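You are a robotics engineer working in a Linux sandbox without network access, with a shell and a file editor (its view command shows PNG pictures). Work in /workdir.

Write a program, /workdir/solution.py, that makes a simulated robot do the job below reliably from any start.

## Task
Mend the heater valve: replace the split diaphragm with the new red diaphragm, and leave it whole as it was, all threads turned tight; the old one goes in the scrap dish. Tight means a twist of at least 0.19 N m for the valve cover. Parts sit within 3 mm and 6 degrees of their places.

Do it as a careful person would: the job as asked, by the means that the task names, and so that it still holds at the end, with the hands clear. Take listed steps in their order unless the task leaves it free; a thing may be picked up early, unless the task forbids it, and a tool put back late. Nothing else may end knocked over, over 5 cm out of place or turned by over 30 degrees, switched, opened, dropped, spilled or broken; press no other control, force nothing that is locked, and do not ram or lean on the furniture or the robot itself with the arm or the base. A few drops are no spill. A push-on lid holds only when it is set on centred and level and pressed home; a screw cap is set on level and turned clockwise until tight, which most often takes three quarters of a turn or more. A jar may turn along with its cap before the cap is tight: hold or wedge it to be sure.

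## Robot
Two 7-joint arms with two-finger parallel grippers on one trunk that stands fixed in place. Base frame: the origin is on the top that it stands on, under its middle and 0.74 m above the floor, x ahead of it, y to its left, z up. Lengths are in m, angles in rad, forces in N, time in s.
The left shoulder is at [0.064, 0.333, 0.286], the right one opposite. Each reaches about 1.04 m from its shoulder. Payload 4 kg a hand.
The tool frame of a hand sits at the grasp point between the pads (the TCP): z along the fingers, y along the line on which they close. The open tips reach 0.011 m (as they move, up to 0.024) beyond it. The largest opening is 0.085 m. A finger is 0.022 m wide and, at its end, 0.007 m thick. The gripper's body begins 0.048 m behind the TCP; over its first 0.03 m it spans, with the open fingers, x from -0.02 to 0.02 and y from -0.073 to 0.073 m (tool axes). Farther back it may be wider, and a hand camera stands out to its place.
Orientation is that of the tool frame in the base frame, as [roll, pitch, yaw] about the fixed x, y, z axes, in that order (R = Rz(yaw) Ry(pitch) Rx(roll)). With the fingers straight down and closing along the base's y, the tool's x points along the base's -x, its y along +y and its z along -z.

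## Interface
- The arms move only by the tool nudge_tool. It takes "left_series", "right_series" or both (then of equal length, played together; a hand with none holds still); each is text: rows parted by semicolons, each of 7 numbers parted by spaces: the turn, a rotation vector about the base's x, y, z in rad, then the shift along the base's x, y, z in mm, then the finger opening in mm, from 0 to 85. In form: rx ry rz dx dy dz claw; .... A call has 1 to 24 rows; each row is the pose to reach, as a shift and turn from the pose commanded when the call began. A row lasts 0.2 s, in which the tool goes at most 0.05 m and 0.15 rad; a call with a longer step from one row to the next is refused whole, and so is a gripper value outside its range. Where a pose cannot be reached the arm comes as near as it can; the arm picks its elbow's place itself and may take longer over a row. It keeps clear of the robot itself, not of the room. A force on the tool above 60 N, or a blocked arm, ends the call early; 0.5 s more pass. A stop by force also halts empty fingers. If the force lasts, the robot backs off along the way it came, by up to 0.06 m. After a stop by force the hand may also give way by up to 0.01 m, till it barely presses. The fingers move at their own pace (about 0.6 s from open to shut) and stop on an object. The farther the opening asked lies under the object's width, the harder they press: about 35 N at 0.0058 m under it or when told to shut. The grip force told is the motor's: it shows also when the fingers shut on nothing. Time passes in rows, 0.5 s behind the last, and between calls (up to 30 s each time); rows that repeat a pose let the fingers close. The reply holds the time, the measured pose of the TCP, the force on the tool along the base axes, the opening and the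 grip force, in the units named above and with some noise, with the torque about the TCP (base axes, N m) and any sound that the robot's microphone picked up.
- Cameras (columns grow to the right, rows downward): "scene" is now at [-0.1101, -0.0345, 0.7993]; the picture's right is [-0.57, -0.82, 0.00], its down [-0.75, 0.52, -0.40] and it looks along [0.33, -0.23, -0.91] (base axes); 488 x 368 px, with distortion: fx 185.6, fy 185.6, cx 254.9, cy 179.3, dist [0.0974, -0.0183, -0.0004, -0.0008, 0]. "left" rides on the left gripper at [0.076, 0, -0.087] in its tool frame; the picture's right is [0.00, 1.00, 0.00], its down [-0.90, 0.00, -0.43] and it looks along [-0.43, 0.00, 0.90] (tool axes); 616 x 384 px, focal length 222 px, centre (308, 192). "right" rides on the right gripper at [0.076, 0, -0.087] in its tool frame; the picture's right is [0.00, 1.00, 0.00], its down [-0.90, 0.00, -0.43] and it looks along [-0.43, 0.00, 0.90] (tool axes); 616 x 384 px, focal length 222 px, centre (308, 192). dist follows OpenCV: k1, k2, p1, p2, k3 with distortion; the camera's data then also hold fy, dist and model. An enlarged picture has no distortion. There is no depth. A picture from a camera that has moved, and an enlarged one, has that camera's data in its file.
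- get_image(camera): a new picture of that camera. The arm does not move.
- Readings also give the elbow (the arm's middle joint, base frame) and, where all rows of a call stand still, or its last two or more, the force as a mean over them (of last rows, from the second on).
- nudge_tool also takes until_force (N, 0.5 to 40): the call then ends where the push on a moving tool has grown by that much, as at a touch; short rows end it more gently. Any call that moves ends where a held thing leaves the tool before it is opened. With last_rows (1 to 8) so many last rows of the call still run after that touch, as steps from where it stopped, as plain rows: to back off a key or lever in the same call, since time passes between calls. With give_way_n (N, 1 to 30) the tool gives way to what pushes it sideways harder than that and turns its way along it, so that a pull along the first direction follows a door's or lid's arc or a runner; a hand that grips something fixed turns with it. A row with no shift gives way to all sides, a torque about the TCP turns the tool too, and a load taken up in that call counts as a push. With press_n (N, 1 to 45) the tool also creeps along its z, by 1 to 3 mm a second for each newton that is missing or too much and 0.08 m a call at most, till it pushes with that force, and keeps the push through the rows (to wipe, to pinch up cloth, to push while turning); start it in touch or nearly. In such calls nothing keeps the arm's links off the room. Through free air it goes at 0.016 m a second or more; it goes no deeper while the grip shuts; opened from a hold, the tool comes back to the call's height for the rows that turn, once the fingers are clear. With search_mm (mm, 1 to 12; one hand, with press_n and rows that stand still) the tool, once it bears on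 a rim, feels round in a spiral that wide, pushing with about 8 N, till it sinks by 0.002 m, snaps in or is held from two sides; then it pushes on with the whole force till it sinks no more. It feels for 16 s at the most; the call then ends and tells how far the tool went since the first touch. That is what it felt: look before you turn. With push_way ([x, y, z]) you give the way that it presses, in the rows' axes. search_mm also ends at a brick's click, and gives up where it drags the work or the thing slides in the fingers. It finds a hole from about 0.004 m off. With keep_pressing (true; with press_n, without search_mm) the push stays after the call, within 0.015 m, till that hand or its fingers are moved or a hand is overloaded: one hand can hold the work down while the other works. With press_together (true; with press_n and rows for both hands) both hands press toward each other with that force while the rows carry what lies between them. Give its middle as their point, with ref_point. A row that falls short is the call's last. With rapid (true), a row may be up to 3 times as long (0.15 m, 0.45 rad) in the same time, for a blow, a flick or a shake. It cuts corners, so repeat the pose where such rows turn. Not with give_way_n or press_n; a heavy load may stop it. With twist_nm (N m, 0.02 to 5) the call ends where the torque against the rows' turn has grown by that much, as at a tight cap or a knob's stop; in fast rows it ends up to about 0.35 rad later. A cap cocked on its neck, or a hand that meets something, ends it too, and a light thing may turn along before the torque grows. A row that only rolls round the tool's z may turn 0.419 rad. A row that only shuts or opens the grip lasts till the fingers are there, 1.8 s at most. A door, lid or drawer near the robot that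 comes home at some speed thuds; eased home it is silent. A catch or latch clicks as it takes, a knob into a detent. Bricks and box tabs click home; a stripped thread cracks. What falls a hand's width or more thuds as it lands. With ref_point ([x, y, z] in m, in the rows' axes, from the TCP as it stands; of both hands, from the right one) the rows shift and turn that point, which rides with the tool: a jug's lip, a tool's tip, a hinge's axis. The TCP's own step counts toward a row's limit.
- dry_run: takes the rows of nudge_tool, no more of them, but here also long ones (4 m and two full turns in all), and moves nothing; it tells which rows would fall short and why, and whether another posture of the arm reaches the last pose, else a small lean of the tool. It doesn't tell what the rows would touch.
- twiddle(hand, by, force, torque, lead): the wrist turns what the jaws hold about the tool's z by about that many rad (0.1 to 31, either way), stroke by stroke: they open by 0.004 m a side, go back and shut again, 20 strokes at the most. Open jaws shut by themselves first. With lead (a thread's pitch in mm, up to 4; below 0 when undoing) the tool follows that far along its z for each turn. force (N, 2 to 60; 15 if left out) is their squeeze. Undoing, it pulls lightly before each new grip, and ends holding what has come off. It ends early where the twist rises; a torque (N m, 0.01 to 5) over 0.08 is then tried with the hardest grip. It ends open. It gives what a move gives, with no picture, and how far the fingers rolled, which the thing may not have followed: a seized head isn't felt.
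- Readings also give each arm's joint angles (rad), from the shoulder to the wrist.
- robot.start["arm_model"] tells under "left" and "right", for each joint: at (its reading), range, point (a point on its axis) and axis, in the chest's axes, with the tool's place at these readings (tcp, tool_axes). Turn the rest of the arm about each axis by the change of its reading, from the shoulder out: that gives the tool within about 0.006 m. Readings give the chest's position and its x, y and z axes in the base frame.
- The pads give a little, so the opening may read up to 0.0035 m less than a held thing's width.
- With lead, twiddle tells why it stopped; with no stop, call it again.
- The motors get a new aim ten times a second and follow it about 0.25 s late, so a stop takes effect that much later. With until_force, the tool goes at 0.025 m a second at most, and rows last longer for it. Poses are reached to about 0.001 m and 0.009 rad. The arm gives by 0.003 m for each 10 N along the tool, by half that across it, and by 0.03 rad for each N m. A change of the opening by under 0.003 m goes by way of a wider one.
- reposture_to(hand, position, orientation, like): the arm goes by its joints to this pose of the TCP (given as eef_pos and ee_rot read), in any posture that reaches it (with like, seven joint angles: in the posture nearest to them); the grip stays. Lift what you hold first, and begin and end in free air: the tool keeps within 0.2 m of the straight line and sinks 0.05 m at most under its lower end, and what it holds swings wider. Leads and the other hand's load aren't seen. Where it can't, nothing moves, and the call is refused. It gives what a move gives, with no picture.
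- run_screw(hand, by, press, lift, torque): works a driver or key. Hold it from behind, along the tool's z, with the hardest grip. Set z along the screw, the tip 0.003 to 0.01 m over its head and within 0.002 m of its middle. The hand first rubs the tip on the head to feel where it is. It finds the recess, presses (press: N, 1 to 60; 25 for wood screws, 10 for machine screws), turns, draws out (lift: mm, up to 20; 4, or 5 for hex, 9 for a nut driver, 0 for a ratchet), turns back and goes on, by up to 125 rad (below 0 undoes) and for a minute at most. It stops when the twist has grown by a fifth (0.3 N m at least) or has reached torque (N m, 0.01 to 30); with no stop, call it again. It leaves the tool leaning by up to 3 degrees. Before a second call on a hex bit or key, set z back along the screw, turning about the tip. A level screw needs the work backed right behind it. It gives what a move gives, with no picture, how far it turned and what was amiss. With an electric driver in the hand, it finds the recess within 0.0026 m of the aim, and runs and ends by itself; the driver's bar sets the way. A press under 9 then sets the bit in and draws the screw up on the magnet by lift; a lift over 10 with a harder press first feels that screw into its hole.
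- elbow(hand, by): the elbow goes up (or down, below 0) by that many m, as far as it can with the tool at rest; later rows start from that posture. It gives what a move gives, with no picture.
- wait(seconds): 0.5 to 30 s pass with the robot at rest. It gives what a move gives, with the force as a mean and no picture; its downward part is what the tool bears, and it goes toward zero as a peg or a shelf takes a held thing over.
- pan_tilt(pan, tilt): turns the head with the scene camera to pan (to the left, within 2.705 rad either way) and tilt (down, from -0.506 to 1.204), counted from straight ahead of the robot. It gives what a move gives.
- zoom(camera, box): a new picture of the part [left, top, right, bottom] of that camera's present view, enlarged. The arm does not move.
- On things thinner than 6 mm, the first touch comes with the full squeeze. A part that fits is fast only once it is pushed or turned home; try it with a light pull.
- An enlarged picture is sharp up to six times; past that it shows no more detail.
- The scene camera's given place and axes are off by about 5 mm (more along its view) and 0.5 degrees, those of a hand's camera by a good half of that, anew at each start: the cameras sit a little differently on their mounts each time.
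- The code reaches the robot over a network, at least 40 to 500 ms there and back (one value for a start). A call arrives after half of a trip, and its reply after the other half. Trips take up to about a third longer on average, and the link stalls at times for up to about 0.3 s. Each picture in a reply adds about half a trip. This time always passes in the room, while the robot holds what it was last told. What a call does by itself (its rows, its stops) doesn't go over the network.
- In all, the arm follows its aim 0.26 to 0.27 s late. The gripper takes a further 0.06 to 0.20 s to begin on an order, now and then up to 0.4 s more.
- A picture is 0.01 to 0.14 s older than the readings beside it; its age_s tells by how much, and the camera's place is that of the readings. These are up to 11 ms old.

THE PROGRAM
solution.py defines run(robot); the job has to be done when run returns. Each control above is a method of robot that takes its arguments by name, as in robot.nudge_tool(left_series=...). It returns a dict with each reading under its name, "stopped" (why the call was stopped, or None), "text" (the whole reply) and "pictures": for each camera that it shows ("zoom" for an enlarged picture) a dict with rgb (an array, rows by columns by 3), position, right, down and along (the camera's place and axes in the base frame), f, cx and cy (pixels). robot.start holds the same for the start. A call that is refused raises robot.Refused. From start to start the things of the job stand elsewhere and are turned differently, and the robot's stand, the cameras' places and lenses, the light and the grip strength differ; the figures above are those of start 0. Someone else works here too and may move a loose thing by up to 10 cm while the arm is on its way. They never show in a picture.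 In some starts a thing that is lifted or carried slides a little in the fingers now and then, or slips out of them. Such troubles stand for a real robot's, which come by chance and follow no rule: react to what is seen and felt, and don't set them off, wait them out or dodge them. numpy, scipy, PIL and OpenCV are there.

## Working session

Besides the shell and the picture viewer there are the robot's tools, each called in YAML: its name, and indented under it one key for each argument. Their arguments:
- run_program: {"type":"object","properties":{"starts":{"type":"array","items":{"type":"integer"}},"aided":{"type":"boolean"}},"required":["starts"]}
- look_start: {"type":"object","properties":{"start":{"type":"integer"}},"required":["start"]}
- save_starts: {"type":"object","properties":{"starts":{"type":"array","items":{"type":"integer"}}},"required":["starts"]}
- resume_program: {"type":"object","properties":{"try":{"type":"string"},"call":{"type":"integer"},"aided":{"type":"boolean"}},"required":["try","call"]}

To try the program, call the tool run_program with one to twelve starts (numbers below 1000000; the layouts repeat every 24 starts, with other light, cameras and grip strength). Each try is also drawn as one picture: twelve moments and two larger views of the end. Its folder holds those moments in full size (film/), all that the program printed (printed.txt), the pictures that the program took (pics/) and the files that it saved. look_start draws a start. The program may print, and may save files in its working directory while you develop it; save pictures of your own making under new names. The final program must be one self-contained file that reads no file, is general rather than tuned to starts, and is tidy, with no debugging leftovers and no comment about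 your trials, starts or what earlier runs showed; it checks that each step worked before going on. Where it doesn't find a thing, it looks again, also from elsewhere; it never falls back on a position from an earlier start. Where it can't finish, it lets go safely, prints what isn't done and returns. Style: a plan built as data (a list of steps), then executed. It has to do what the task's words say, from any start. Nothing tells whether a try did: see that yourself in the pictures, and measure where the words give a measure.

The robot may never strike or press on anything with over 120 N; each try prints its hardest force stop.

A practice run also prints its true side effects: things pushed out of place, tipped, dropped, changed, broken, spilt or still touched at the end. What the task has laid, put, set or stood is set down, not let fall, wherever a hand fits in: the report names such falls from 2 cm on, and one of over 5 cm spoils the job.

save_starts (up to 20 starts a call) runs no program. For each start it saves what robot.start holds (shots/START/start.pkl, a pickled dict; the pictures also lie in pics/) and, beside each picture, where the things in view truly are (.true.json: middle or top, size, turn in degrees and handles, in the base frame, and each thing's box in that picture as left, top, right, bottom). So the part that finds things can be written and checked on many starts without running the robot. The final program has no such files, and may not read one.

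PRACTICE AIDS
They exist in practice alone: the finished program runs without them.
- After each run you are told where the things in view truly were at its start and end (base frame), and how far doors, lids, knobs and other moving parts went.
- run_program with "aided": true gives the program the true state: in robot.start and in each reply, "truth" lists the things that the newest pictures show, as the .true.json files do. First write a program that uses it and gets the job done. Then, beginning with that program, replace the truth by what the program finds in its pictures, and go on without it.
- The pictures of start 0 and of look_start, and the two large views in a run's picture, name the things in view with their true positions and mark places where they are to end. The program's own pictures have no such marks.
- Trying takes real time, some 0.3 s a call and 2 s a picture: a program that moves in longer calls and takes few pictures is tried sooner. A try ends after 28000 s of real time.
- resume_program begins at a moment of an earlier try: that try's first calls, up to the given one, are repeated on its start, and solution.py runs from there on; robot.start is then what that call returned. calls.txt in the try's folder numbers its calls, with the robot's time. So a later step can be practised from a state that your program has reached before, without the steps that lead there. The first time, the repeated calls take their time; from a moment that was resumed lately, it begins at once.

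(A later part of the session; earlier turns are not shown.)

```bash
cd /workdir; cat src/20_vision.py
```

```text
# ---------------------------------------------------------------- seeing

CELL = 0.004
GRID = np.stack(np.meshgrid(np.arange(-0.25, 0.9, CELL), np.arange(-0.85, 0.85, CELL), [0.0],
                            indexing="ij"), -1)[:, :, 0]
ROUND = heading(np.linspace(0, TURN, 96, endpoint=False))
EDGE_NOISE = 0.0004


def above(value, limit, softness):
    return np.clip(0.5 + (value - limit) / (2 * softness), 0, 1)


def shades_of(rgb):
    """How far each pixel belongs to each kind of surface, from 0 to 1."""
    smooth = cv2.GaussianBlur(rgb, (0, 0), 0.8) + 4
    red, blue = np.log(smooth[..., 0] / smooth[..., 1]), np.log(smooth[..., 2] / smooth[..., 1])
    light = smooth.max(-1)
    lit = above(light, 22, 6)
    green = lit * above(-red - blue, 0.2, 0.06) * above(-red, 0.07, 0.04)
    warm = lit * above(red - blue, 0.65, 0.15) * above(red, 0.03, 0.06)
    teal = above(blue - red, 0.42, 0.1)
    grey = (1 - green) * (1 - warm)
    return {"green": green, "table": green * (1 - teal), "mat": green * teal, "warm": warm, "grey": grey,
            "red": warm * above(red, 0.62, 0.15), "brass": warm * above(-red, -0.62, 0.15),
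            "white": grey * above(light, 70, 12), "black": grey * above(-light, -62, 10)}


def sample(image, pixels):
    flat = pixels.reshape(-1, 2) - 0.5
    return ndimage.map_coordinates(image, flat.T[::-1], order=1, mode="nearest").reshape(pixels.shape[:-1])


def shifted(pose, motion):
    """The pose, shifted by the first three numbers and turned by the last three, in its own axes."""
    return compose(pose, (motion[:3], turn_by(motion[3:])))


class View:
    """A picture with its camera.  Its mount tells how the camera truly sits, as a small motion."""

    def __init__(self, picture, mount, screens):
        self.rgb = np.asarray(picture["rgb"], np.float32)
        self.shades = shades_of(self.rgb)
        self.told = (np.array(picture["position"]),
                     np.array([picture["right"], picture["down"], picture["along"]]).T)
        self.focal, self.centre = picture["f"], np.array([picture["cx"], picture["cy"]])
        self.mount, self.screens = mount, screens

    @property
    def camera(self):
        return shifted(self.told, self.mount)

    def project(self, points, mount=None):
        """Pixels of points, and the size of a pixel there."""
        place, axes = self.camera if mount is None else shifted(self.told, mount)
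        local = (points - place) @ axes
        size = np.maximum(local[..., 2], 1e-6) / self.focal
        return self.centre + local[..., :2] / size[..., None], size

    def sees(self, points, screens=None):
        pixels = self.project(points)[0]
        inside = ((pixels > 3) & (pixels < np.array(self.rgb.shape[1::-1]) - 3)).all(-1)
        inside[inside] = ~hidden(self.camera[0], points[inside], {**self.screens, **(screens or {})})
        return inside

    def shade_at(self, shade, points):
        """The shade at the points, zero where they are not seen, and where they are seen."""
        seen = self.sees(points)
        values = np.zeros(seen.shape, np.float32)
        values[seen] = sample(self.shades[shade], self.project(points[seen])[0])
        return values, seen.astype(np.float32)

    def outline(self, part, pose, reach):
        """Looks for the part's edges within reach of where this pose puts them."""
        eye = (self.camera[0] - pose[0]) @ pose[1]
        local, outward = [], []
        for radius, near, far, sign in part.edges:
            height = np.where(ROUND @ eye > radius, near, far)
            chosen = np.isfinite(height) & (np.arange(len(ROUND)) % (1 if radius > 0.01 else 3) == 0)
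            local.append((radius * ROUND + height[:, None] * UP)[chosen])
            outward.append(sign * ROUND[chosen])
        main = np.arange(sum(map(len, local))) < len(local[0])
        local, outward = np.vstack(local), np.vstack(outward)
        seen = self.sees(pose[0] + local @ pose[1].T, {part.name: (pose, boxes_of(part.posts[-1:]))})
        local, outward, main = local[seen], outward[seen], main[seen]
        if not main.any():
            return Outline(local, outward[:, :2], outward[:, :2], main, 0)

        pixels, size = self.project(pose[0] + local @ pose[1].T)
        along, out = (self.project(pose[0] + (local + 1e-5 * way) @ pose[1].T)[0] - pixels
                      for way in (np.cross(UP, outward), outward))
        normals = unit(along[:, ::-1] * [1, -1])
        normals *= np.sign(dot(normals, out))[:, None]
        span, band = int(reach / size.mean()) + 2, int(np.clip(0.0008 / size.mean(), 2, 5))
        steps = np.arange(-span - 2 * band, span + 2 * band + 1.0)
        lines = pixels[:, None] + steps[:, None] * normals[:, None]
        mean = ndimage.uniform_filter1d(sample(self.shades[part.shade], lines), 2 * band - 1)
        middle = np.arange(2 * band, len(steps) - 2 * band)
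        fall = mean[:, middle - band] - mean[:, middle + band]
        best = middle[np.argmax(fall - 0.2 * np.abs(steps[middle]) / span, 1)]
        rows = np.arange(len(best))
        found = fall[rows, best - middle[0]] > 0.5

        # The edge lies where the colour is half way from the inner one to the outer one.
        close = lines[rows[:, None], best[:, None] + np.arange(-2 * band, 2 * band + 1)]
        colours = np.stack([sample(self.rgb[..., k], close) for k in range(3)], -1)
        inner, outer = colours[:, :band].mean(1), colours[:, -band:].mean(1)
        contrast = (inner - outer)[:, None]
        share = dot(colours[:, band:-band] - outer[:, None], contrast) / (dot(contrast, contrast) + 1)
        offsets = steps[best] - band - 0.5 + np.clip(share, 0, 1).sum(1)
        places = pixels + offsets[:, None] * normals
        return Outline(local[found], places[found], normals[found], main[found], int(main.sum()))

    def misfit(self, outline, pose, mount=None):
        """How far, in m, the edges found lie from where this pose puts them."""
        pixels, size = self.project(pose[0] + outline.local @ pose[1].T, mount)
        return dot(pixels - outline.pixels, outline.normals) * size


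# Edge points found: on the part, in the picture, their normals, which are on the main edge,
# and how many points of the main edge were in sight.
Outline = namedtuple("Outline", "local pixels normals main sought")


def solve(errors, first):
    """Finds the numbers, each expected near zero within one, that leave the least errors."""
    def residuals(numbers):
        scaled = errors(numbers) / EDGE_NOISE
        return np.concatenate([np.sign(scaled) * np.sqrt(np.log1p(scaled ** 2)), numbers])
    return least_squares(residuals, first, max_nfev=25).x


def agreement(part, view, pose):
    """The share of the part's main edge that the picture shows where this pose puts it."""
    outline = view.outline(part, pose, 0.001)
    return ((np.abs(view.misfit(outline, pose)) < 0.0007) & outline.main).sum() / max(outline.sought, 20)


def fit(part, views, frame, slack, within=None, reaches=(0.007, 0.004, 0.002, 0.001)):
    """Fits the part to its edges by moving a frame, in which it lies, by about slack (six numbers).
    Gives its pose and how well the pictures agree with that."""
    def pose_at(numbers):
        moved = shifted(frame, numbers * slack)
        return moved if within is None else compose(moved, within)

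    numbers = np.zeros(6)
    for reach in reaches:
        outlines = [view.outline(part, pose_at(numbers), reach) for view in views]
        numbers = solve(lambda x: np.concatenate([view.misfit(outline, pose_at(x))
                                                  for view, outline in zip(views, outlines)]), numbers)
    pose = pose_at(numbers)
    return pose, min(agreement(part, view, pose) for view in views)


def calibrate(views, valve):
    """Finds how the camera sits on the hand, from views of the whole valve standing still."""
    slack = np.array([0.003] * 3 + [0.006] * 3 + [0.02] * 2)
    poses = [fit(SHUT, [view], valve, FREE)[0] for view in views]
    outlines = [view.outline(SHUT, pose, 0.001) for view, pose in zip(views, poses)]

    def pose_at(numbers):
        return valve[0] + np.append(numbers[6:] * slack[6:], 0), valve[1]

    def errors(numbers):
        return np.concatenate([view.misfit(outline, pose_at(numbers), numbers[:6] * slack[:6])
                               for view, outline in zip(views, outlines)])

    rough = least_squares(lambda x: np.append(errors(x) / EDGE_NOISE, x), np.zeros(8), loss="soft_l1").x
    numbers = solve(errors, rough)
    return numbers[:6] * slack[:6], pose_at(numbers), float(np.median(np.abs(errors(numbers))))


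SLIDING = np.array([0.02, 0.02, 0.0, 0.0, 0.0, 0.0])
FREE = np.array([0.02, 0.02, 0.01, 0.0, 0.0, 0.0])
TUMBLING = np.array([0.02, 0.02, 0.01, 0.2, 0.2, 0.0])
SLIPPING = np.array([0.004, 0.0005, 0.004, 0.0, 0.06, 0.0])


def matches(views, shade, height, patterns):
    """For each place on the table, how well the shade at this height fits the best of the patterns,
    in the mean of the views that show it.  A pattern is a list of (mask, weight)."""
    maps = [view.shade_at(shade, GRID + height * UP) for view in views]
    best = 0
    for pattern in patterns:
        total = count = 0
        for values, seen in maps:
            score, shown = 0, True
            for mask, weight in pattern:
                kernel = (mask / mask.sum()).astype(np.float32)
                share = cv2.filter2D(seen, -1, kernel, borderType=cv2.BORDER_CONSTANT)
                score = score + weight * cv2.filter2D(values, -1, kernel) / np.maximum(share, 0.01)
                shown = shown & (share > 0.65)
            total, count = total + shown * score, count + shown
        best = np.maximum(best, total / np.maximum(count, 1))
    return best


PATCH = np.stack(np.meshgrid(*[np.arange(-24, 25) * CELL] * 2, indexing="ij"), -1)


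def peaks(score, least):
    """The places where the score peaks above this value, as (score, place)."""
    tops = (score == ndimage.maximum_filter(score, 11)) & (score > least)
    return list(zip(score[tops], GRID[tops]))


def spot_part(views, part, feet):
    """Likely places of the part's foot, at any of these heights, as (score, place)."""
    distance, (radius, _, top, _) = length(PATCH), part.edges[0]
    around = (distance > radius + 0.005) & (distance < radius + 0.015)
    pattern = [(distance < radius - 0.002, 1.0), (around, -1.0)]
    if part is OPEN:
        pattern = [(np.abs(distance - 0.031) < 0.003, 1.2), (distance < 0.017, -0.8), (around, -0.5)]
    return [(score, place + foot * UP) for foot in feet
            for score, place in peaks(matches(views, part.shade, foot + top - 0.002, [pattern]), 0.4)]


def spot_dish(views):
    """Likely places of the dish: a grey square with the table all round."""
    sides = [np.abs(PATCH @ turn_by(yaw * UP)[:2, :2]).max(-1) - DISH_SIDE / 2
             for yaw in np.arange(0, TURN / 4, TURN / 32)]
    patterns = [[(side < -0.002, 1.0), ((side > 0.004) & (side < 0.016), -1.0)] for side in sides]
    return peaks(matches(views, "grey", 0.75 * DISH_HEIGHT, patterns), 0.55)


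def find_leaflet(views):
    """Finds the leaflet by its drawings, its paper and the table before it; None if none is seen."""
    def on_face(places):
        return np.insert(places, 1, 0, axis=-1) @ FACE.T

    drawn = on_face((LEAFLET_DRAWINGS[:, None, :2] + LEAFLET_DRAWINGS[:, None, 2:] * ROUND[::16, :2]).reshape(-1, 2))
    edge = np.linspace(-0.2, 0.2, 11)[:, None] * [1, 0, 0]
    samples = [("warm", drawn), ("grey", on_face(LEAFLET_BLANKS)), ("green", edge - [0, 0.012, 0]),
               ("grey", edge + on_face(np.array([0, 0.012])))]

    def scores(places):
        axes = turn_by(places[:, 2:] * UP)
        total = 1
        for shade, local in samples:
            points = places[:, None] * [1, 1, 0] + np.einsum("nij,kj->nki", axes, local)
            hits = sights = 0
            for view in views:
                before = dot(view.camera[0] - points[:, 0], axes @ FACE[:, 1]) < 0
                values, seen = view.shade_at(shade, points)
                hits, sights = hits + before * values.sum(1), sights + before * seen.sum(1)
            total = total * hits / (sights + 0.15 * len(local))
        return total

    guesses = [np.zeros((1, 3))]
    yaws = np.linspace(0, TURN, 60, endpoint=False)
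    for view in views:
        _, _, stats, centres = cv2.connectedComponentsWithStats((view.shades["warm"] > 0.5).astype(np.uint8))
        place, axes = view.camera
        for index in 1 + np.argsort(-stats[1:, cv2.CC_STAT_AREA])[:6]:
            ray = axes @ np.append((centres[index] - view.centre) / view.focal, 1)
            for drawing in on_face(LEAFLET_DRAWINGS[:, :2]):
                point = place + ray * (drawing[2] - place[2]) / min(ray[2], -0.05)
                guesses.append((point - turn_by(yaws[:, None] * UP) @ drawing) * [1, 1, 0] + yaws[:, None] * UP)
    guesses = np.vstack(guesses)
    moves = np.stack(np.meshgrid(*[[-1, 0, 1]] * 3), -1).reshape(-1, 3) * [1, 1, 5]
    for step in (0.012, 0.008, 0.004, 0.002):
        guesses = (guesses[np.argsort(-scores(guesses))[:40], None] + step * moves).reshape(-1, 3)
    final = scores(guesses)
    best = guesses[np.argmax(final)]
    return (best * [1, 1, 0], turn_by(best[2] * UP)) if final.max() > 0.35 else None
```

```bash
cd /workdir; cat src/40_arm.py
```

```text
# ---------------------------------------------------------------- the arm and its room

# Balls (x, y, z, radius in the tool frame) that enclose the hand and the wrist.
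HAND_BALLS = np.array([
    [0, -0.048, -0.035, 0.020], [0, 0.048, -0.035, 0.020],
    [0, -0.048, -0.065, 0.026], [0, 0.048, -0.065, 0.026],
    [0, 0, -0.085, 0.045], [0, 0, -0.130, 0.046], [-0.052, 0, -0.085, 0.030],
    [0.080, -0.010, -0.085, 0.025], [0.080, 0.010, -0.085, 0.025],
    [0.055, -0.028, -0.150, 0.028], [0.055, 0.028, -0.150, 0.028],
    [0, 0, -0.180, 0.048], [0, 0, -0.240, 0.052], [0, 0, -0.310, 0.062]])
# The camera mast between the arms, as upright posts (x, y, radius, bottom, top).
MAST = [(0.0, 0.0, 0.055, 0.0, 0.12), (0.04, 0.0, 0.04, 0.05, 0.12), (-0.07, 0.0, 0.045, 0.05, 0.14),
        (-0.01, 0.0, 0.035, 0.0, 0.40), (-0.05, 0.0, 0.06, 0.40, 0.90)]
CLEARANCE = 0.012
ROW_SHIFT, ROW_TURN = 0.04, 0.125
WIDE_OPEN, SHUT_TIGHT = 0.085, 0.0
ORIGIN = (np.zeros(3), np.eye(3))


class Room:
    """What the arm must keep off: upright posts, the leaflet and the table."""

    def __init__(self):
        self.fixed = list(MAST)
        self.things = {}
        self.leaflet = None

    def distance(self, points, skip=()):
        posts = np.array(self.fixed + [post for name, own in self.things.items()
                                       if name not in skip for post in own])
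        x, y, z = (points[..., k, None] for k in range(3))
        across = np.sqrt((x - posts[:, 0]) ** 2 + (y - posts[:, 1]) ** 2) - posts[:, 2]
        along = np.maximum(z - posts[:, 4], posts[:, 3] - z)
        outside = np.sqrt(np.maximum(across, 0) ** 2 + np.maximum(along, 0) ** 2)
        nearest = (outside + np.minimum(np.maximum(across, along), 0)).min(-1)
        if self.leaflet is not None:
            nearest = np.minimum(nearest, leaflet_distance(self.leaflet, points) - 0.008)
        return nearest

    def screens(self):
        """What hides the table from a camera."""
        boxes = np.array([[[x - 0.9 * r, y - 0.9 * r, bottom], [x + 0.9 * r, y + 0.9 * r, top]]
                          for x, y, r, bottom, top in self.fixed])
        screens = {"robot": (ORIGIN, boxes)}
        if self.leaflet is not None:
            half = LEAFLET_WIDTH / 2 + 0.012
            screens["leaflet"] = ((self.leaflet[0], self.leaflet[1] @ FACE),
                                  [[[-half, 0, -0.01], [half, 0.01, LEAFLET_SLOPE + 0.012]]])
            screens["its foot"] = (self.leaflet, [[[-half, -0.008, -0.01], [half, LEAFLET_DEPTH + 0.01, 0.005]]])
        return screens


class Arm:
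    """One arm: its readings, its commanded pose, what it holds, and what poses suit it."""

    def __init__(self, robot, hand, room):
        self.robot, self.hand, self.room = robot, hand, room
        model = robot.start["arm_model"][hand]
        joints = np.array(model["point"]) + robot.start["chest position"]
        self.shoulder = np.array([*joints[0, :2], joints[1, 2]])
        self.upper = length(joints[3] - joints[1])
        self.fore = length(joints[5] - joints[3])
        self.wrist = length(np.array(model["tcp"]) - model["point"][5])
        self.roll_sign = np.sign(np.array(model["axis"][6]) @ np.array(model["tool_axes"])[:, 2])
        room.fixed += [(*self.shoulder[:2], 0.050, 0.0, 0.20), (*self.shoulder[:2], 0.068, 0.20, 0.35)]
        self.reply = robot.start
        self.aim = self.pose
        self.opening = WIDE_OPEN
        self.held, self.in_hand = None, None
        self.mount = np.zeros(6)
        self.first_view = self.view(robot.start["pictures"][hand])
        self.camera = compose(invert(self.pose), self.first_view.told)

    # -- readings

    def read(self, name):
        return np.array(self.reply[f"{self.hand}_{name}"])

    @property
    def pose(self):
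        return self.read("eef_pos"), Rotation.from_euler("xyz", self.read("ee_rot")).as_matrix()

    @property
    def width(self):
        return float(self.read("grip_width"))

    @property
    def force(self):
        return self.read("wrist_force")

    def twist_about(self, point):
        """The torque on the hand about the vertical through this point."""
        return float((self.read("moment") + np.cross(self.pose[0] - point, self.force))[2])

    # -- pictures

    def own_screens(self, pose):
        screens = {"fingers": (pose, finger_boxes(self.width))}
        if self.held:
            screens[self.held.name] = compose(pose, self.in_hand), boxes_of(self.held.posts)
        return screens

    def view(self, picture):
        return View(picture, self.mount, {**self.room.screens(), **self.own_screens(self.pose)})

    def look(self):
        return self.view(self.robot.get_image(camera=self.hand)["pictures"][self.hand])

    def pixels_of(self, points):
        """Where points given in the tool frame lie in the camera's picture."""
        local = (points - self.camera[0]) @ self.camera[1]
        return self.first_view.centre + self.first_view.focal * local[..., :2] / np.maximum(local[..., 2:], 1e-6)

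    def zoom(self, points):
        """An enlarged picture that takes in these points."""
        size = np.array(self.first_view.rgb.shape[1::-1])
        pixels = self.pixels_of((points - self.pose[0]) @ self.pose[1])
        low, high = pixels.min(0), pixels.max(0)
        half = size * np.clip(((high - low) / size).max(), 1 / 6, 0.9) / 2
        middle = np.clip((low + high) / 2, half, size - half)
        box = [int(value) for value in (*(middle - half), *(middle + half))]
        return self.view(self.robot.zoom(camera=self.hand, box=box)["pictures"]["zoom"])

    def sight(self, points, axes, targets):
        """For each tool pose, which of the targets its camera sees."""
        local = np.einsum("nkj,nji->nki", targets - points[:, None], axes)
        pixels, size = self.pixels_of(local), np.array(self.first_view.rgb.shape[1::-1])
        return ((pixels > 20) & (pixels < size - 20)).all(-1) & ~hidden(self.camera[0], local, self.own_screens(ORIGIN))

    # -- judging poses

    def bearing(self, points):
        """Distance and direction of points from the arm's foot."""
        offset = points[..., :2] - self.shoulder[:2]
        return length(offset), np.arctan2(offset[..., 1], offset[..., 0])

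    def over(self, radius, bearing, height):
        return self.shoulder * [1, 1, 0] + np.expand_dims(radius, -1) * heading(bearing) + np.multiply.outer(height, UP)

    def strain(self, points, axes, skip=(), opening=None):
        """For each tool pose: 0 if it is easy to reach, elbow up, and clear of everything;
        about 1 where a joint's limit or an obstacle is met."""
        z = axes[..., 2]
        wrist = points - self.wrist * z
        offset = wrist - self.shoulder
        span, level = length(offset), length(offset[..., :2])
        out = unit(offset * [1, 1, 0])
        bend = (self.upper ** 2 + span ** 2 - self.fore ** 2) / (2 * self.upper * span)
        rise = np.arctan2(offset[..., 2], level) + np.arccos(np.clip(bend, -1, 1))
        elbow = self.shoulder + self.upper * (np.cos(rise)[..., None] * out + np.sin(rise)[..., None] * UP)
        forearm = unit(wrist - elbow)
        hinge = unit(np.cross(forearm, z))
        flex = np.arccos(np.clip(dot(forearm, z), -1, 1))
        twist = np.arccos(np.clip(dot(hinge, np.cross(UP, out)), -1, 1))
        roll = np.arccos(np.clip(-dot(hinge, axes[..., 1]), -1, 1))
        excess = [(0.260 - span) / 0.016, (span - 0.705) / 0.025, (0.15 - level) / 0.06,
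                  (0.35 - flex) / 0.25, (flex - 1.8) / 0.2, (twist - 1.7) / 0.5, (roll - 2.45) / 0.45]

        half = (self.width if opening is None else opening) / 2 + 0.006
        balls = np.vstack([HAND_BALLS, [[0, -half, 0.006, 0.013], [0, half, 0.006, 0.013]]])
        if self.held:
            rim = self.in_hand[0] + self.held.posts[0][0] * ROUND[::12] @ self.in_hand[1].T
            balls = np.vstack([balls, np.insert(rim, 3, 0.002, axis=1)])
        centres = points[..., None, :] + np.einsum("...ij,kj->...ki", axes, balls[:, :3])
        gap = (self.room.distance(centres, skip) - balls[:, 3]).min(-1)
        body = len(HAND_BALLS)
        gap = np.minimum(gap, (centres[..., :body, 2] - balls[:body, 3]).min(-1) + 0.006)
        links = np.stack([elbow, (elbow + wrist) / 2, (self.shoulder + 2 * elbow) / 3], -2)
        gap = np.minimum(gap, self.room.distance(links, skip).min(-1) - 0.055)
        excess.append((CLEARANCE - gap) / CLEARANCE)
        return np.maximum(np.array(excess), 0).max(0)

    def roll_at(self, points, axes):
        """The hand's yaw, counted from straight away from the arm's foot."""
        return wrap(yaw_and_lean(axes)[0] - self.bearing(points)[1])

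    @property
    def roll(self):
        """The same for the commanded pose, on the side that the last joint is wound to."""
        wound = -self.roll_sign * self.read("joint angles")[6]
        return wound + wrap(self.roll_at(*self.aim) - wound)

    # -- moving

    def play(self, poses, opening=None, **options):
        """Runs through the poses, a row each; tells why the arm stopped early, if it did."""
        if opening is not None:
            self.opening = opening
        for first in range(0, len(poses), 24):
            part = poses[first:first + 24]
            rows = [[*turn_of(axes @ self.aim[1].T), *(1000 * (point - self.aim[0])), 1000 * self.opening]
                    for point, axes in part]
            series = ";".join(" ".join(f"{value:.4f}" for value in row) for row in rows)
            self.reply = self.robot.nudge_tool(**{self.hand + "_series": series}, **options)
            self.aim = self.pose if self.reply["stopped"] else part[-1]
            if self.held and self.width < self.held.posts[-1][0]:
                raise Trouble(f"the {self.held.name} slipped out of the fingers")
            if self.reply["stopped"]:
                return self.reply["stopped"]
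        return None

    def line(self, goal, step=ROW_SHIFT):
        """The rows of a straight move to the goal."""
        shift, spin = goal[0] - self.aim[0], turn_of(goal[1] @ self.aim[1].T)
        count = int(max(1, np.ceil(length(shift) / step), np.ceil(length(spin) / ROW_TURN)))
        return [(self.aim[0] + shift * k / count, turn_by(spin * k / count) @ self.aim[1])
                for k in range(1, count + 1)]

    def move(self, goal, step=ROW_SHIFT, opening=None, **options):
        return self.play(self.line(goal, step), opening, **options)

    def rest(self):
        """Stands still, which also gives the force as a mean."""
        self.play([self.aim] * 4)

    def fingers(self, opening):
        self.play([self.aim] * 2, opening)

    def route(self, goal, height, bulge, step):
        """Rows that rise to the height, swing round the arm's foot and sink to the goal."""
        ends = []
        for pose, roll in ((self.aim, self.roll), (goal, self.roll_at(*goal))):
            yaw, lean = yaw_and_lean(pose[1])
            askew = turn_of(hand_axes(yaw, lean).T @ pose[1])
            ends.append(np.array([*self.bearing(pose[0]), pose[0][2], roll, lean, *askew]))
        first, last = ends
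        lift = np.eye(8)[2]
        stops = [first, first + lift * max(height - first[2], 0), last + lift * max(height - last[2], 0), last]
        share = np.linspace(0, 1, 201)[1:, None]
        legs = [a + (b - a) * share for a, b in zip(stops, stops[1:])]
        legs[1][:, 0] += bulge * np.sin(np.pi * share[:, 0])
        path = np.vstack([first[None]] + legs)
        points = self.over(*path[:, :3].T)
        axes = hand_axes(path[:, 1] + path[:, 3], path[:, 4]) @ turn_by(path[:, 5:])
        spins = length(turn_of(axes[1:] @ axes[:-1].transpose(0, 2, 1)))
        cost = np.cumsum(np.maximum(length(np.diff(points, axis=0)) / step, spins / (0.9 * ROW_TURN)))
        count = int(max(1, np.ceil(cost[-1])))
        picks = 1 + np.minimum(np.searchsorted(cost, cost[-1] * np.arange(1, count + 1) / count), len(cost) - 1)
        picks[-1] = len(points) - 1
        return points[picks], axes[picks]

    def travel(self, goal, opening=None):
        """Goes to the goal by the lowest way that is clear."""
        width = max(self.width, opening or 0)
        ends = self.strain(np.array([self.aim[0], goal[0]]), np.array([self.aim[1], goal[1]]), opening=width).max()
        floor = max(self.aim[0][2], goal[0][2])
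        ways = []
        for height in [0.0] + [floor + more for more in (0, 0.03, 0.06, 0.1, 0.15, 0.22, 0.3) if floor + more < 0.45]:
            for bulge in (0.0, 0.05, 0.1):
                points, axes = self.route(goal, height, bulge, 0.02 if self.held else 0.03)
                worst = max(self.strain(points, axes, opening=width).max() - ends, 0)
                ways.append((worst + 0.002 * len(points) + 0.1 * height, points, axes))
        cost, points, axes = min(ways, key=lambda way: way[0])
        if cost > 1.2:
            raise Trouble("there is no clear way")
        stopped = self.play(list(zip(points, axes)), opening)
        if stopped or length(self.pose[0] - goal[0]) > 0.006:
            self.aim = self.pose
            raise Trouble(f"the arm did not get there ({stopped})")

    def settle(self, goal, tolerance=0.0003):
        """Corrects the commanded pose till the hand stands right over the goal's point."""
        for _ in range(5):
            error = (goal - self.pose[0]) * [1, 1, 0]
            if length(error) < tolerance:
                break
            self.move((self.aim[0] + 0.8 * error, self.aim[1]))
```

```bash
cd /workdir; cat src/50_job.py; cat dev/hooks.py
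```

```text
# ---------------------------------------------------------------- the work

YAWS = np.linspace(0, TURN, 48, endpoint=False)
SPINS = (np.zeros((len(YAWS), 3)), turn_by(YAWS[:, None] * UP))
LEANS = (0.0, 0.17, -0.17, 0.35, -0.35, 0.52)
FLAT = TURN / 8
SURFACES = {"table": 0.0, "mat": 0.008}
PARK_RADIUS, PARK_HEIGHT = 0.35, 0.38
CARRY_HEIGHT = 0.07
TIGHT, TIGHT_AIM = 0.19, 0.29


def height_of(part):
    return part.posts[-1][2]


def grip_width(part):
    return 2 * part.posts[-1][0]


def clear_opening(part):
    return grip_width(part) + 0.022


def hold_on(part, lean):
    """The hand's pose in the part's frame when it grips the part with this lean."""
    axes, low_side = hand_axes(0.0, lean), np.copysign(0.011, lean)
    corner = np.array([low_side * (1 - abs(lean) / 0.8), 0, part.bite])
    return corner - axes @ [low_side, 0, tip_reach(grip_width(part))], axes


def around(pose, hold):
    """The hand's poses with this hold on a part at this pose, one for each yaw."""
    return compose(pose, compose(SPINS, hold))


def level_at(point):
    return np.array(point, float), np.eye(3)


def hull(part, pose, margin):
    """Points round the part, for a picture to take in."""
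    (radius, near, far, _), (top_radius, _, top) = part.edges[0], part.posts[-1]
    rings = [(radius + margin, np.nanmin([near, far])), (radius + margin, far), (top_radius, top + margin)]
    return pose[0] + np.vstack([r * ROUND[::8] + z * UP for r, z in rings]) @ pose[1].T


class Repair:
    """What is known of the things on the table, and the steps of the job."""

    def __init__(self, robot):
        self.robot, self.room = robot, Room()
        self.arms = [Arm(robot, hand, self.room) for hand in ("left", "right")]
        self.arm = None
        self.poses = {}
        self.fitted = [OLD, PIN, COVER]
        self.surface = np.full(GRID.shape[:2], np.nan)
        self.turned = 0.0

    # -- keeping track

    @property
    def valve(self):
        return SHUT if COVER in self.fitted else OPEN

    def seat_of(self, part):
        return level_at(self.poses["valve"][0] * [1, 1, 0] + part.seat * UP)

    def note(self, name, pose):
        """Takes note of where a thing is, and renews the obstacles."""
        self.poses[name] = pose
        things = self.room.things
        if "valve" in self.poses:
            top = max([RIM_HEIGHT] + [part.seat + height_of(part) for part in self.fitted])
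            x, y, _ = self.poses["valve"][0]
            things["valve"] = [(x, y, PLATE_RADIUS, 0, PLATE_HEIGHT), (x, y, 0.04, 0, top)]
        if "dish" in self.poses:
            things["dish"] = [(*self.poses["dish"][0][:2], 0.65 * DISH_SIDE, 0, DISH_HEIGHT)]
        for part in (COVER, PIN, OLD, NEW):
            things.pop(part.name, None)
            if part in self.fitted and "valve" in self.poses:
                self.poses[part.name] = self.seat_of(part)
            elif part.name in self.poses and part is not self.arm.held:
                x, y, z = self.poses[part.name][0]
                things[part.name] = [(x, y, part.posts[0][0], 0, z + height_of(part))]

    def look(self):
        """A whole picture, which also renews the map of the bare, level places."""
        view = self.arm.look()
        self.chart(view)
        return view

    def chart(self, view):
        bare = np.full(self.surface.shape, np.nan)
        for shade, height in SURFACES.items():
            values, seen = view.shade_at(shade, GRID + height * UP)
            bare[values > 0.5] = height
        self.surface = np.where(seen > 0, bare, self.surface)

    # -- finding things

    def spot(self, thing, views):
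        """The likeliest pose of a part or the dish in these views; None if they don't show it."""
        name = getattr(thing, "name", thing)
        if thing == "dish":
            found = spot_dish(views)
        elif name == "valve":
            found = spot_part(views, thing, [0.0])
        else:
            found = spot_part(views, thing, [0.004, thing.seat])
        if name in self.poses:
            found = [(score - max(length((place - self.poses[name][0])[:2]) - 0.12, 0), place) for score, place in found]
        found = [(score, place) for score, place in found
                 if score > 0.4 and self.room.distance(place, skip=self.room.things) > 0.015]
        return level_at(max(found, key=lambda peak: peak[0])[1]) if found else None

    def lookout(self, targets):
        """The easy pose, high over the table, whose camera sees most of the targets, and which it sees."""
        arm = self.arm
        _, bearing = arm.bearing(targets.mean(0))
        radius, swing, height, roll = (grid.ravel() for grid in np.meshgrid(
            (0.24, 0.31, 0.38), (-0.6, -0.3, 0, 0.3, 0.6), (0.26, 0.35), (-2.2, -1.5, -0.7, 0, 0.7, 1.5, 2.2)))
        points, axes = arm.over(radius, bearing + swing, height), hand_axes(bearing + swing + roll, 0.0)
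        seen = arm.sight(points, axes, targets) & (length(targets - points[:, None]) < 0.52)
        cost = arm.strain(points, axes) - seen.mean(1) + 0.01 * np.abs(roll - arm.roll) + 0.03 * np.abs(swing)
        best = np.argmin(cost)
        return (points[best], axes[best]), seen[best]

    def search(self, thing):
        """Looks for a thing from here, then from other places, till all round it has been seen twice."""
        name = getattr(thing, "name", thing)
        centre, reach = (self.poses[name][0], 0.16) if name in self.poses else (self.poses["valve"][0], 0.33)
        places = GRID[::8, ::8].reshape(-1, 3)
        places = places[(length((places - centre)[:, :2]) < reach) & (self.room.distance(places, self.room.things) > 0.03)]
        unseen = np.ones(len(places), bool)
        for _ in range(7):
            pose = self.spot(thing, [self.look()])
            if pose is not None:
                return self.note(name, pose)
            goal, seen = self.lookout(places[unseen])
            self.arm.travel(goal)
            unseen[unseen] = ~seen
            if unseen.mean() < 0.1 or not seen.any():
                unseen = np.random.default_rng().random(len(places)) < 0.3
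        raise Trouble(f"the {name} is not to be seen")

    def viewpoint(self, goal, targets, rise):
        """A pose near the goal and at least by rise over it, from which the targets are in plain view."""
        arm = self.arm
        up, side, across = (grid.ravel() for grid in np.meshgrid(
            (0, 0.02, 0.05, 0.09, 0.14), (-0.08, -0.06, -0.04, -0.02, 0, 0.025, 0.05), (-0.09, -0.05, 0, 0.05, 0.09)))
        yaw = yaw_and_lean(goal[1])[0]
        offsets = np.outer(up + rise, UP) + np.outer(side, heading(yaw)) + np.outer(across, heading(yaw + TURN / 4))
        points, axes = goal[0] + offsets, np.broadcast_to(goal[1], (len(offsets), 3, 3))
        cost = arm.strain(points, axes) - 2 * arm.sight(points, axes, targets).mean(1) + 3 * length(offsets)
        return points[np.argmin(cost)], goal[1]

    def measure(self, part, slack):
        """Fits a part in a close picture of where it should be; gives its pose, or None, and the picture."""
        expected = self.poses[part.name]
        view = self.arm.zoom(hull(part, expected, 0.015))
        pose, quality = fit(part, [view], expected, slack)
        if quality < 0.6:
            guess = self.spot(part, [view])
            if guess is not None:
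                other = fit(part, [view], guess, slack)
                pose, quality = max((pose, quality), other, key=lambda result: result[1])
        return (pose if quality > 0.45 else None), view

    def approach(self, part, plan, slack, rise):
        """Goes to look at a part from near the pose that plan gives for working on it, till it is found
        to lie still; gives that pose."""
        for _ in range(5):
            expected = self.poses[part.name]
            self.arm.travel(self.viewpoint(plan(), hull(part, expected, 0.004), rise))
            pose, view = self.measure(part, slack)
            if pose is None:
                self.search(part)
                continue
            if tilt_of(pose[1][:, 2]) > 0.05:
                pose = self.second_view(part, pose, view, rise)
            self.note(part.name, pose)
            if length(pose[0] - expected[0]) < 0.012 and length(self.arm.aim[0] - plan()[0]) < 0.25:
                return plan()
        raise Trouble(f"the {part.name} could not be measured")

    def second_view(self, part, pose, view, rise):
        """Settles the tilt of a part with a picture from another side."""
        points, axes = around(level_at(pose[0]), hold_on(part, 0.0))
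        points = points + 0.1 * UP
        apart = np.abs(wrap(YAWS - yaw_and_lean(self.arm.aim[1])[0]))
        best = np.argmin(self.arm.strain(points, axes) + np.abs(apart - 1.6))
        self.arm.travel(self.viewpoint((points[best], axes[best]), hull(part, pose, 0.004), 0))
        views = [view, self.arm.zoom(hull(part, pose, 0.015))]
        fits = [fit(part, views, start, TUMBLING) for start in (pose, level_at(pose[0]))]
        better, quality = max(fits, key=lambda result: result[1])
        return better if quality > 0.45 else pose

    # -- choosing how to hold

    def costs(self, pose, hold, skip, opening):
        """The hand's poses round a part, and how hard each is to take and to rise from."""
        points, axes = around(pose, hold)
        strain = self.arm.strain(np.stack([points, points + 0.04 * UP, points + 0.08 * UP]), axes, skip, opening)
        return points, axes, strain.max(0)

    def easiest(self, part, pose, hold, skip):
        """The best of the hand's poses with this hold on the part, and its cost."""
        points, axes, cost = self.costs(pose, hold, skip, clear_opening(part))
        roll = self.arm.roll_at(points, axes)
        cost = cost + 0.02 * np.abs(roll - self.arm.roll) + 0.015 * np.abs(roll)
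        best = np.argmin(cost)
        return (points[best], axes[best]), cost[best]

    def stroke(self, hold, way):
        """The best stroke with this hold on the cover: the hand's first pose, the angle, and its cost."""
        points, axes, strain = self.costs(self.poses[COVER.name] if COVER in self.fitted else self.seat_of(COVER),
                                          hold, ["valve"], clear_opening(COVER))
        roll, steps = self.arm.roll_at(points, axes), round(FLAT / YAWS[1])
        choices = []
        for flats in (1, 2, 3, 4):
            worst = np.max([np.roll(strain + 0.01 * np.abs(roll), -way * k) for k in range(flats * steps + 1)], 0)
            best = np.argmin(worst)
            choices.append(((points[best], axes[best]), flats * FLAT, worst[best] + 0.6 / flats))
        return min(choices, key=lambda choice: choice[2])

    def choose_hold(self, part, destination):
        """The hold that suits both where the part is and where it is to go."""
        def cost(lean):
            hold = hold_on(part, lean)
            total = 0.4 * abs(lean) + self.easiest(part, self.poses[part.name], hold, self.beside(part))[1]
            if destination == "valve" and part is COVER:
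                return total + self.stroke(hold, -1)[2]
            if destination == "valve":
                return total + self.easiest(part, self.seat_of(part), hold, ["valve", part.name])[1]
            if destination == "dish":
                return total + self.easiest(part, self.poses["dish"], hold, ["dish", part.name])[1]
            return total
        return hold_on(part, min(LEANS, key=cost))

    def beside(self, part):
        """The names of the part and of what it lies in, which the fingers may come close to."""
        place = self.poses[part.name][0]
        return [part.name] + [name for name in ("valve", "dish") if length((self.poses[name][0] - place)[:2]) < 0.06]

    # -- taking

    def close_on(self, part, goal):
        """Sinks round the part with open fingers, sees that it is still there, and grips it."""
        arm, pose = self.arm, self.poses[part.name]
        hold = compose(invert(pose), goal)
        arm.travel(raised(goal, height_of(part) - part.bite + 0.03), clear_opening(part))
        if arm.move(goal, step=0.005, until_force=8):
            raise Trouble(f"the fingers met something on the way to the {part.name}")
        pose, quality = fit(part, [arm.zoom(hull(part, pose, 0.012))], pose, SLIDING)
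        if quality < 0.4:
            raise Trouble(f"the {part.name} is not between the fingers")
        goal = compose(pose, hold)
        arm.settle(goal[0], 0.0005)
        arm.fingers(SHUT_TIGHT)
        if abs(arm.width - grip_width(part)) > 0.003:
            raise Trouble(f"the fingers did not get the {part.name}")
        return pose

    def take_up(self, part, pose):
        """Takes note that the part gripped at this pose is in the hand, and lifts it clear."""
        arm = self.arm
        point, axes = compose(invert(arm.pose), pose)
        arm.held, arm.in_hand = part, (point * [1, 0, 1], axes)
        in_valve = "valve" in self.beside(part)
        if part in self.fitted:
            self.fitted.remove(part)
        self.note(part.name, pose)
        clear = self.room.things["valve"][-1][4] + CLEARANCE + 0.004 if in_valve else CARRY_HEIGHT
        goal = raised(arm.aim, max(clear, CARRY_HEIGHT) - pose[0][2])
        if arm.move(raised(arm.aim, 0.015), step=0.003, until_force=8) or arm.move(goal, step=0.012):
            raise Trouble(f"the {part.name} does not come away")

    def take(self, part, destination):
        if self.arm.held is part:
            return
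        rise = height_of(part) - part.bite + 0.03
        if self.arm.width < clear_opening(part) - 0.004:
            self.arm.fingers(clear_opening(part))

        def plan():
            return self.easiest(part, self.poses[part.name], self.choose_hold(part, destination), self.beside(part))[0]

        if part in self.fitted:
            goal = self.approach(self.valve, plan, SLIDING, rise)
        else:
            goal = self.approach(part, plan, TUMBLING, rise)
        self.take_up(part, self.close_on(part, goal))

    def check_hold(self):
        """Sees how the part lies in the fingers; gives the hand's pose in the part's frame."""
        arm, part = self.arm, self.arm.held
        view = arm.zoom(hull(part, compose(arm.pose, arm.in_hand), 0.015))
        results = []
        for sunk in (0.0, 0.006, 0.012):
            within = compose(invert(arm.pose), raised(compose(arm.pose, arm.in_hand), -sunk))
            results.append(fit(part, [view], arm.pose, SLIPPING, within))
            if results[-1][1] > 0.7:
                break
        pose, quality = max(results, key=lambda result: result[1])
        if quality < 0.4:
            raise Trouble(f"the {part.name} is not seen in the fingers")
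        arm.in_hand = compose(invert(arm.pose), pose)
        return invert(arm.in_hand)

    # -- putting

    def upright_over(self, point):
        """The hand's pose, near its present one, that holds the part upright with its foot at the point."""
        axes = tipped_to((self.arm.aim[1] @ self.arm.in_hand[1])[:, 2]).T @ self.arm.aim[1]
< truncated lines 317-375 >
...f(part)[0] * [1, 1, 0] + miss + (top + 0.003) * UP)
            arm.move(goal, step=0.006)
            arm.settle(goal[0])
            if self.lower(sunk - 0.004, 0.002 if part is COVER else 0.001) < sunk + 0.002:
                return
            arm.move(raised(goal, 0.006), step=0.006)
        raise Trouble(f"the {part.name} does not go in")

    # -- turning the cover

    def turn(self, angle, press=0.0, pace=ROW_TURN, **options):
        """Turns the gripped cover about the valve's axis, following its thread; tells if it was stopped."""
        arm, centre = self.arm, self.poses["valve"][0]
        start, tool = arm.aim, arm.aim[1][:, 2]
        give = -press * 0.00015 * (UP + tool * tool[2])
        count = int(np.ceil(abs(angle) / pace))
        poses = []
        for part in np.linspace(0, angle, count + 1):
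            spin = turn_by(part * UP)
            poses.append((centre + spin @ (start[0] + give - centre) + part / TURN * THREAD_PITCH * UP, spin @ start[1]))
        stopped = arm.play(poses + [(poses[-1][0] - spin @ give, poses[-1][1])] * (press > 0), **options)
        self.turned += wrap(turn_of(arm.pose[1] @ start[1].T)[2] - angle / 2) + angle / 2
        return stopped

    def regrip(self, angle):
        """Lets go of the cover, turns the hand by this angle, and grips again."""
        arm, centre = self.arm, self.poses["valve"][0]
        arm.fingers(clear_opening(COVER))
        start = arm.aim
        spins = turn_by(np.linspace(0, angle, int(np.ceil(abs(angle) / ROW_TURN)) + 1)[1:, None] * UP)
        if arm.play([(centre + spin @ (start[0] - centre), spin @ start[1]) for spin in spins]):
            raise Trouble("the hand met something as it turned back")
        arm.fingers(SHUT_TIGHT)
        if abs(arm.width - grip_width(COVER)) > 0.003:
            raise Trouble("the fingers did not get the cover")

    def caught(self):
        """Pulls lightly at the gripped cover and tells whether its thread holds it."""
        arm, start = self.arm, self.arm.aim
        arm.rest()
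        before = arm.force[2]
        arm.play([raised(start, 0.002)] * 5)
        pull = before - arm.force[2]
        arm.move(start)
        return pull > 3.5

    def grip_cover(self, way):
        """Grips the cover on the valve for strokes this way round; gives their angle."""
        hold = min((hold_on(COVER, lean) for lean in LEANS),
                   key=lambda hold: self.stroke(hold, way)[2] + 0.4 * abs(yaw_and_lean(hold[1])[1]))
        self.approach(SHUT, lambda: self.stroke(hold, way)[0], FREE, 0.05)
        risen = max(self.poses["valve"][0][2], 0)
        self.note("valve", level_at(self.poses["valve"][0] * [1, 1, 0]))
        self.poses[COVER.name] = raised(self.seat_of(COVER), risen)
        goal, angle, _ = self.stroke(hold, way)
        self.in_grip = compose(invert(goal), self.poses[COVER.name])
        self.close_on(COVER, goal)
        return angle

    # -- the steps

    def look_over_table(self):
        """Draws both hands back, finds the valve and the leaflet, and chooses the hand that works."""
        views = [arm.first_view for arm in self.arms]
        for arm in self.arms:
            arm.move(raised(arm.aim, max(PARK_HEIGHT - arm.aim[0][2], 0)))
        bearings = [0.7 * arm.bearing(arm.aim[0])[1] for arm in self.arms]
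        for roll in (1.5, 0.0, -1.5):
            for arm, bearing in zip(self.arms, bearings):
                yaw = bearing + roll * np.sign(arm.roll if roll > 0 else arm.roll * -roll or 1)
                arm.travel((arm.over(PARK_RADIUS, bearing, PARK_HEIGHT), hand_axes(yaw, 0.0)))
                views.append(arm.look())
        self.room.leaflet = find_leaflet(views)
        for view in views:
            view.screens.update(self.room.screens())
        valve = self.spot(SHUT, views)
        if valve is None:
            raise Trouble("the valve is not to be seen")
        self.arm, idle = sorted(self.arms, key=lambda arm: arm.bearing(valve[0])[0])
        self.note("valve", valve)
        for view in views:
            self.chart(view)
        for thing in (NEW, "dish"):
            pose = self.spot(thing, views)
            if pose is not None:
                self.note(getattr(thing, "name", thing), pose)
        self.make_way(idle)
        for thing in (NEW, "dish"):
            if getattr(thing, "name", thing) not in self.poses:
                self.search(thing)
                self.make_way(idle)

    def make_way(self, idle):
        """Swings the idle hand outward no farther than the work needs."""
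        bearings = idle.bearing(idle.aim[0])[1] + np.sign(idle.shoulder[1]) * np.linspace(0, 1, 11)
        points = idle.over(PARK_RADIUS, bearings, PARK_HEIGHT)
        places = np.array([pose[0] for pose in self.poses.values()])
        apart = length((points[:, None] - places)[..., :2]).min(1)
        best = np.argmax(np.minimum(apart, 0.21))
        self.room.things.pop("idle hand", None)
        if best:
            idle.travel((points[best], turn_by((bearings[best] - bearings[0]) * UP) @ idle.aim[1]))
        camera = compose(idle.pose, idle.camera)[0]
        self.room.things["idle hand"] = [(*idle.pose[0][:2], 0.08, PARK_HEIGHT - 0.015, 0.8),
                                         (*camera[:2], 0.035, camera[2] - 0.03, camera[2] + 0.1)]

    def check_camera(self):
        """Finds how the hand's camera sits, from pictures of the valve from several sides."""
        arm, views = self.arm, []
        side = np.copysign(1, arm.roll)
        for roll, rise in ((1.6, 0.2), (1.6, 0.055), (0.0, 0.055), (-1.6, 0.055), (-0.8, 0.16)):
            def plan():
                seat = self.seat_of(COVER)
                yaw = arm.bearing(seat[0])[1] + side * roll
                poses = [compose((seat[0], turn_by((yaw + more) * UP)), hold_on(COVER, lean))
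                         for more in (0, -0.3, 0.3) for lean in (0.0, 0.2, 0.4)]
                return min(poses, key=lambda pose: arm.strain(*raised(pose, rise)))

            arm.travel(self.viewpoint(plan(), hull(SHUT, self.poses["valve"], 0.01), rise))
            pose, view = self.measure(SHUT, FREE)
            if pose is None:
                self.search(SHUT)
                raise Trouble("the valve was not where it had been seen")
            self.note("valve", level_at(pose[0] * [1, 1, 0]))
            views.append(view)
        mount, pose, error = calibrate(views, self.poses["valve"])
        if error > 0.0004:
            raise Trouble("the pictures of the valve do not agree")
        arm.mount[:] = mount
        self.note("valve", pose)

    def unscrew_cover(self):
        arm = self.arm
        if COVER not in self.fitted:
            return
        angle = self.grip_cover(1)
        for stroke in range(round(4 * TURN / angle)):
            if stroke:
                self.regrip(-angle)
            if (self.turn(FLAT, press=10 * (stroke == 0), pace=ROW_TURN / (1 + (stroke == 0)))
                    or angle > FLAT and self.turn(angle - FLAT)):
                raise Trouble("the hand was stopped while it turned the cover")
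            if not self.caught():
                return self.take_up(COVER, compose(arm.pose, self.in_grip))
        raise Trouble("the cover does not come off")

    def put_aside(self, part):
        self.take(part, "table")
        self.set_aside()

    def scrap(self, part):
        arm = self.arm
        self.take(part, "dish")
        for _ in range(4):
            dish = self.poses["dish"]
            goal, _ = self.easiest(part, dish, invert(arm.in_hand), ["dish"])
            arm.travel(self.viewpoint(goal, dish[0] + 0.085 * ROUND[::6], CARRY_HEIGHT))
            self.search("dish")
            if length(self.poses["dish"][0] - dish[0]) < 0.025:
                break
        self.set_down(self.poses["dish"][0] + DISH_FLOOR * UP, ["dish"])

    def fit_in(self, part):
        self.take(part, "valve")
        self.insert(part, lambda: self.easiest(part, self.seat_of(part), invert(self.arm.in_hand), ["valve"])[0])
        self.let_go()
        pose, _ = self.measure(part, TUMBLING)
        if pose is None or length(pose[0] - self.seat_of(part)[0]) > 0.003 or tilt_of(pose[1][:, 2]) > 0.06:
            raise Trouble(f"the {part.name} does not sit right")
        self.fitted.append(part)
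        self.note(part.name, pose)

    def screw_on_cover(self):
        arm = self.arm
        if COVER in self.fitted:
            angle = self.grip_cover(-1)
        else:
            self.take(COVER, "valve")
            self.insert(COVER, lambda: self.stroke(invert(arm.in_hand), -1)[0])
            angle = self.stroke(invert(arm.in_hand), -1)[1]
            arm.held, self.turned = None, 0.0
            self.fitted.append(COVER)
            self.note(COVER.name, self.seat_of(COVER))
        for stroke in range(round(4 * TURN / angle)):
            if stroke:
                self.regrip(angle)
            if self.turn(-angle, press=4, twist_nm=0.12):
                return self.tighten()
        raise Trouble("the cover does not get tight")

    def tighten(self):
        """Turns the gripped cover on in small steps, pressing the valve to the table, till it is tight."""
        arm, centre = self.arm, self.poses["valve"][0]
        tool = arm.aim[1][:, 2]
        arm.move((arm.aim[0] - 8 * 0.00015 * (UP + tool * tool[2]), arm.aim[1]))
        for _ in range(20):
            arm.rest()
            twist = arm.twist_about(centre)
            if abs(twist) > TIGHT_AIM:
                break
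            self.turn(-0.03)
        else:
            raise Trouble("the cover does not get tight")
        arm.fingers(clear_opening(COVER))
        arm.move(raised(arm.aim, 0.05), step=0.01)

    def withdraw(self):
        self.arm.move(raised(self.arm.aim, 0.1))

    def recover(self):
        """After trouble: forgets what has slipped out, and gets the hand clear of the work."""
        arm = self.arm
        if arm is None:
            return
        if arm.held and arm.width < arm.held.posts[-1][0]:
            part, arm.held = arm.held, None
            self.note(part.name, level_at(compose(arm.pose, arm.in_hand)[0] * [1, 1, 0]))
        if not arm.held:
            arm.fingers(max(arm.width, clear_opening(COVER)))
        arm.move(raised(arm.aim, max(0.17 - arm.aim[0][2], 0)), step=0.01)


PLAN = [
    ("look over the table", Repair.look_over_table),
    ("check the hand's camera", Repair.check_camera),
    ("unscrew the cover", Repair.unscrew_cover),
    ("put the cover aside", Repair.put_aside, COVER),
    ("put the push pin aside", Repair.put_aside, PIN),
    ("lay the split diaphragm in the scrap dish", Repair.scrap, OLD),
    ("fit the red diaphragm", Repair.fit_in, NEW),
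    ("fit the push pin", Repair.fit_in, PIN),
    ("screw the cover on tight", Repair.screw_on_cover),
    ("take the hand clear", Repair.withdraw),
]
ATTEMPTS = 4


def run(robot):
    repair = Repair(robot)
    for index, (title, step, *arguments) in enumerate(PLAN):
        for _ in range(ATTEMPTS):
            try:
                step(repair, *arguments)
                break
            except (Trouble, robot.Refused) as trouble:
                print(f"{title}: {trouble}")
                repair.recover()
        else:
            print("Not done: " + "; ".join(entry[0] for entry in PLAN[index:]))
            return
    print("The valve is mended.")

# ======== development log (not part of the final program)
import json as _json, time as _time, traceback as _tb
np.set_printoptions(precision=4, suppress=True, linewidth=250)
_LOG = open('log.txt', 'w'); _T = {}; _N = [0]; _J = []
def log(*a): print(*a, file=_LOG, flush=True)
def _mm(v): return np.round(np.asarray(v) * 1000, 1).tolist()
_TN = {'valve': 'heater valve'}
def _truth(part):
    t = _T.get(_TN.get(part.name, part.name))
    if not t: return ''
    c = np.array(t['centre']); c[2] -= t['size'][2] / 2 if t['tilt'] < 3 else height_of(part) / 2
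    return c, t['tilt']
class _Spy:
    def __init__(s, r): s.r = r; s.start = r.start; s.Refused = r.Refused; s.see(r.start)
    def see(s, r):
        for t in r.get('truth') or []: _T[t['name']] = t
    def __getattr__(s, n):
        def call(**k):
            _N[0] += 1; r = getattr(s.r, n)(**k); s.see(r)
            h = k.get('camera') or k.get('hand') or ('left' if 'left_series' in k else 'right')
            if n in ('zoom', 'get_image'):
                a = _J[0].arms[h != 'left']
                log(f'  {_N[0]} {n} {h}')
                open('views.jsonl', 'a').write(_json.dumps(dict(n=_N[0], hand=h, width=a.width, held=a.held and a.held.name, mount=a.mount.tolist(), truth=list(_T.values()), fitted=[p.name for p in _J[0].fitted])) + '\n')
            elif h + '_eef_pos' in r:
                R = Rotation.from_euler('xyz', r[h + '_ee_rot']).as_matrix(); y, l = yaw_and_lean(R)
                o = {x: v for x, v in k.items() if 'series' not in x}; rows = k.get(h + '_series', '').count(';') + 1
                log(f"  {_N[0]} {n[:5]} {h[0]} x{rows} {o or ''} t{r['time']} p{_mm(r[h+'_eef_pos'])} y{np.degrees(y):.0f} l{np.degrees(l):.1f} F{r[h+'_wrist_force']} M{r[h+'_moment']} w{r[h+'_grip_width']} g{r[h+'_gripper_force']} q{np.round(r[h+'_joint angles'],1).tolist()}",
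                    ('STOP ' + r['stopped'][:150]) if r['stopped'] else '', *['HEARD ' + x for x in r['text'].split('\n') if 'sound' in x.lower() or 'heard' in x.lower()])
            return r
        return call
_fit = fit
def fit(part, views, frame, slack, within=None, **k):
    pose, q = _fit(part, views, frame, slack, within, **k); t = _truth(part)
    log(f'    fit {part.name} {"hand" if within else ""} q{q:.2f} at{_mm(pose[0])} tilt{np.degrees(tilt_of(pose[1][:,2])):.1f}', f'err{_mm(pose[0]-t[0])} T{t[1]}' if t else '',
        f'inhand{_mm(compose(invert(frame),pose)[0])} a{np.degrees(yaw_and_lean(pose[1].T@frame[1])[1]):.1f}' if within else '')
    return pose, q
_cal = calibrate
def calibrate(views, valve):
    r = _cal(views, valve); log('    calibrate', _mm(r[0]), _mm(r[1][0]), _mm(r[2])); return r
def _wrap(name):
    f = getattr(Repair, name)
    def g(self, *a, **k):
        t0 = _time.process_time(); r = f(self, *a, **k)
        log(f'    {name}', getattr(a[0], 'name', a[0]) if a and not isinstance(a[0], np.ndarray) else '', '->', _mm(r[0]) if isinstance(r, tuple) else r, f'{_time.process_time()-t0:.1f}s'); return r
    setattr(Repair, name, g)
for _n in ('spot', 'free_place', 'caught', 'lower'): _wrap(_n)
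_init = Repair.__init__
def _i(self, robot): _J.append(self); _init(self, robot)
Repair.__init__ = _i
def _step(title, f):
    def g(self, *a):
        log('==', title)
        try: f(self, *a)
        except Exception as e: log('!!', repr(e), [x.name for x in _tb.extract_tb(e.__traceback__)][1:]); raise
    return g
PLAN = [(e[0], _step(e[0], e[1]), *e[2:]) for e in PLAN]
_run = run
def run(robot):
    _run(_Spy(robot)); log('cpu', _time.process_time(), 'calls', _N[0])
```

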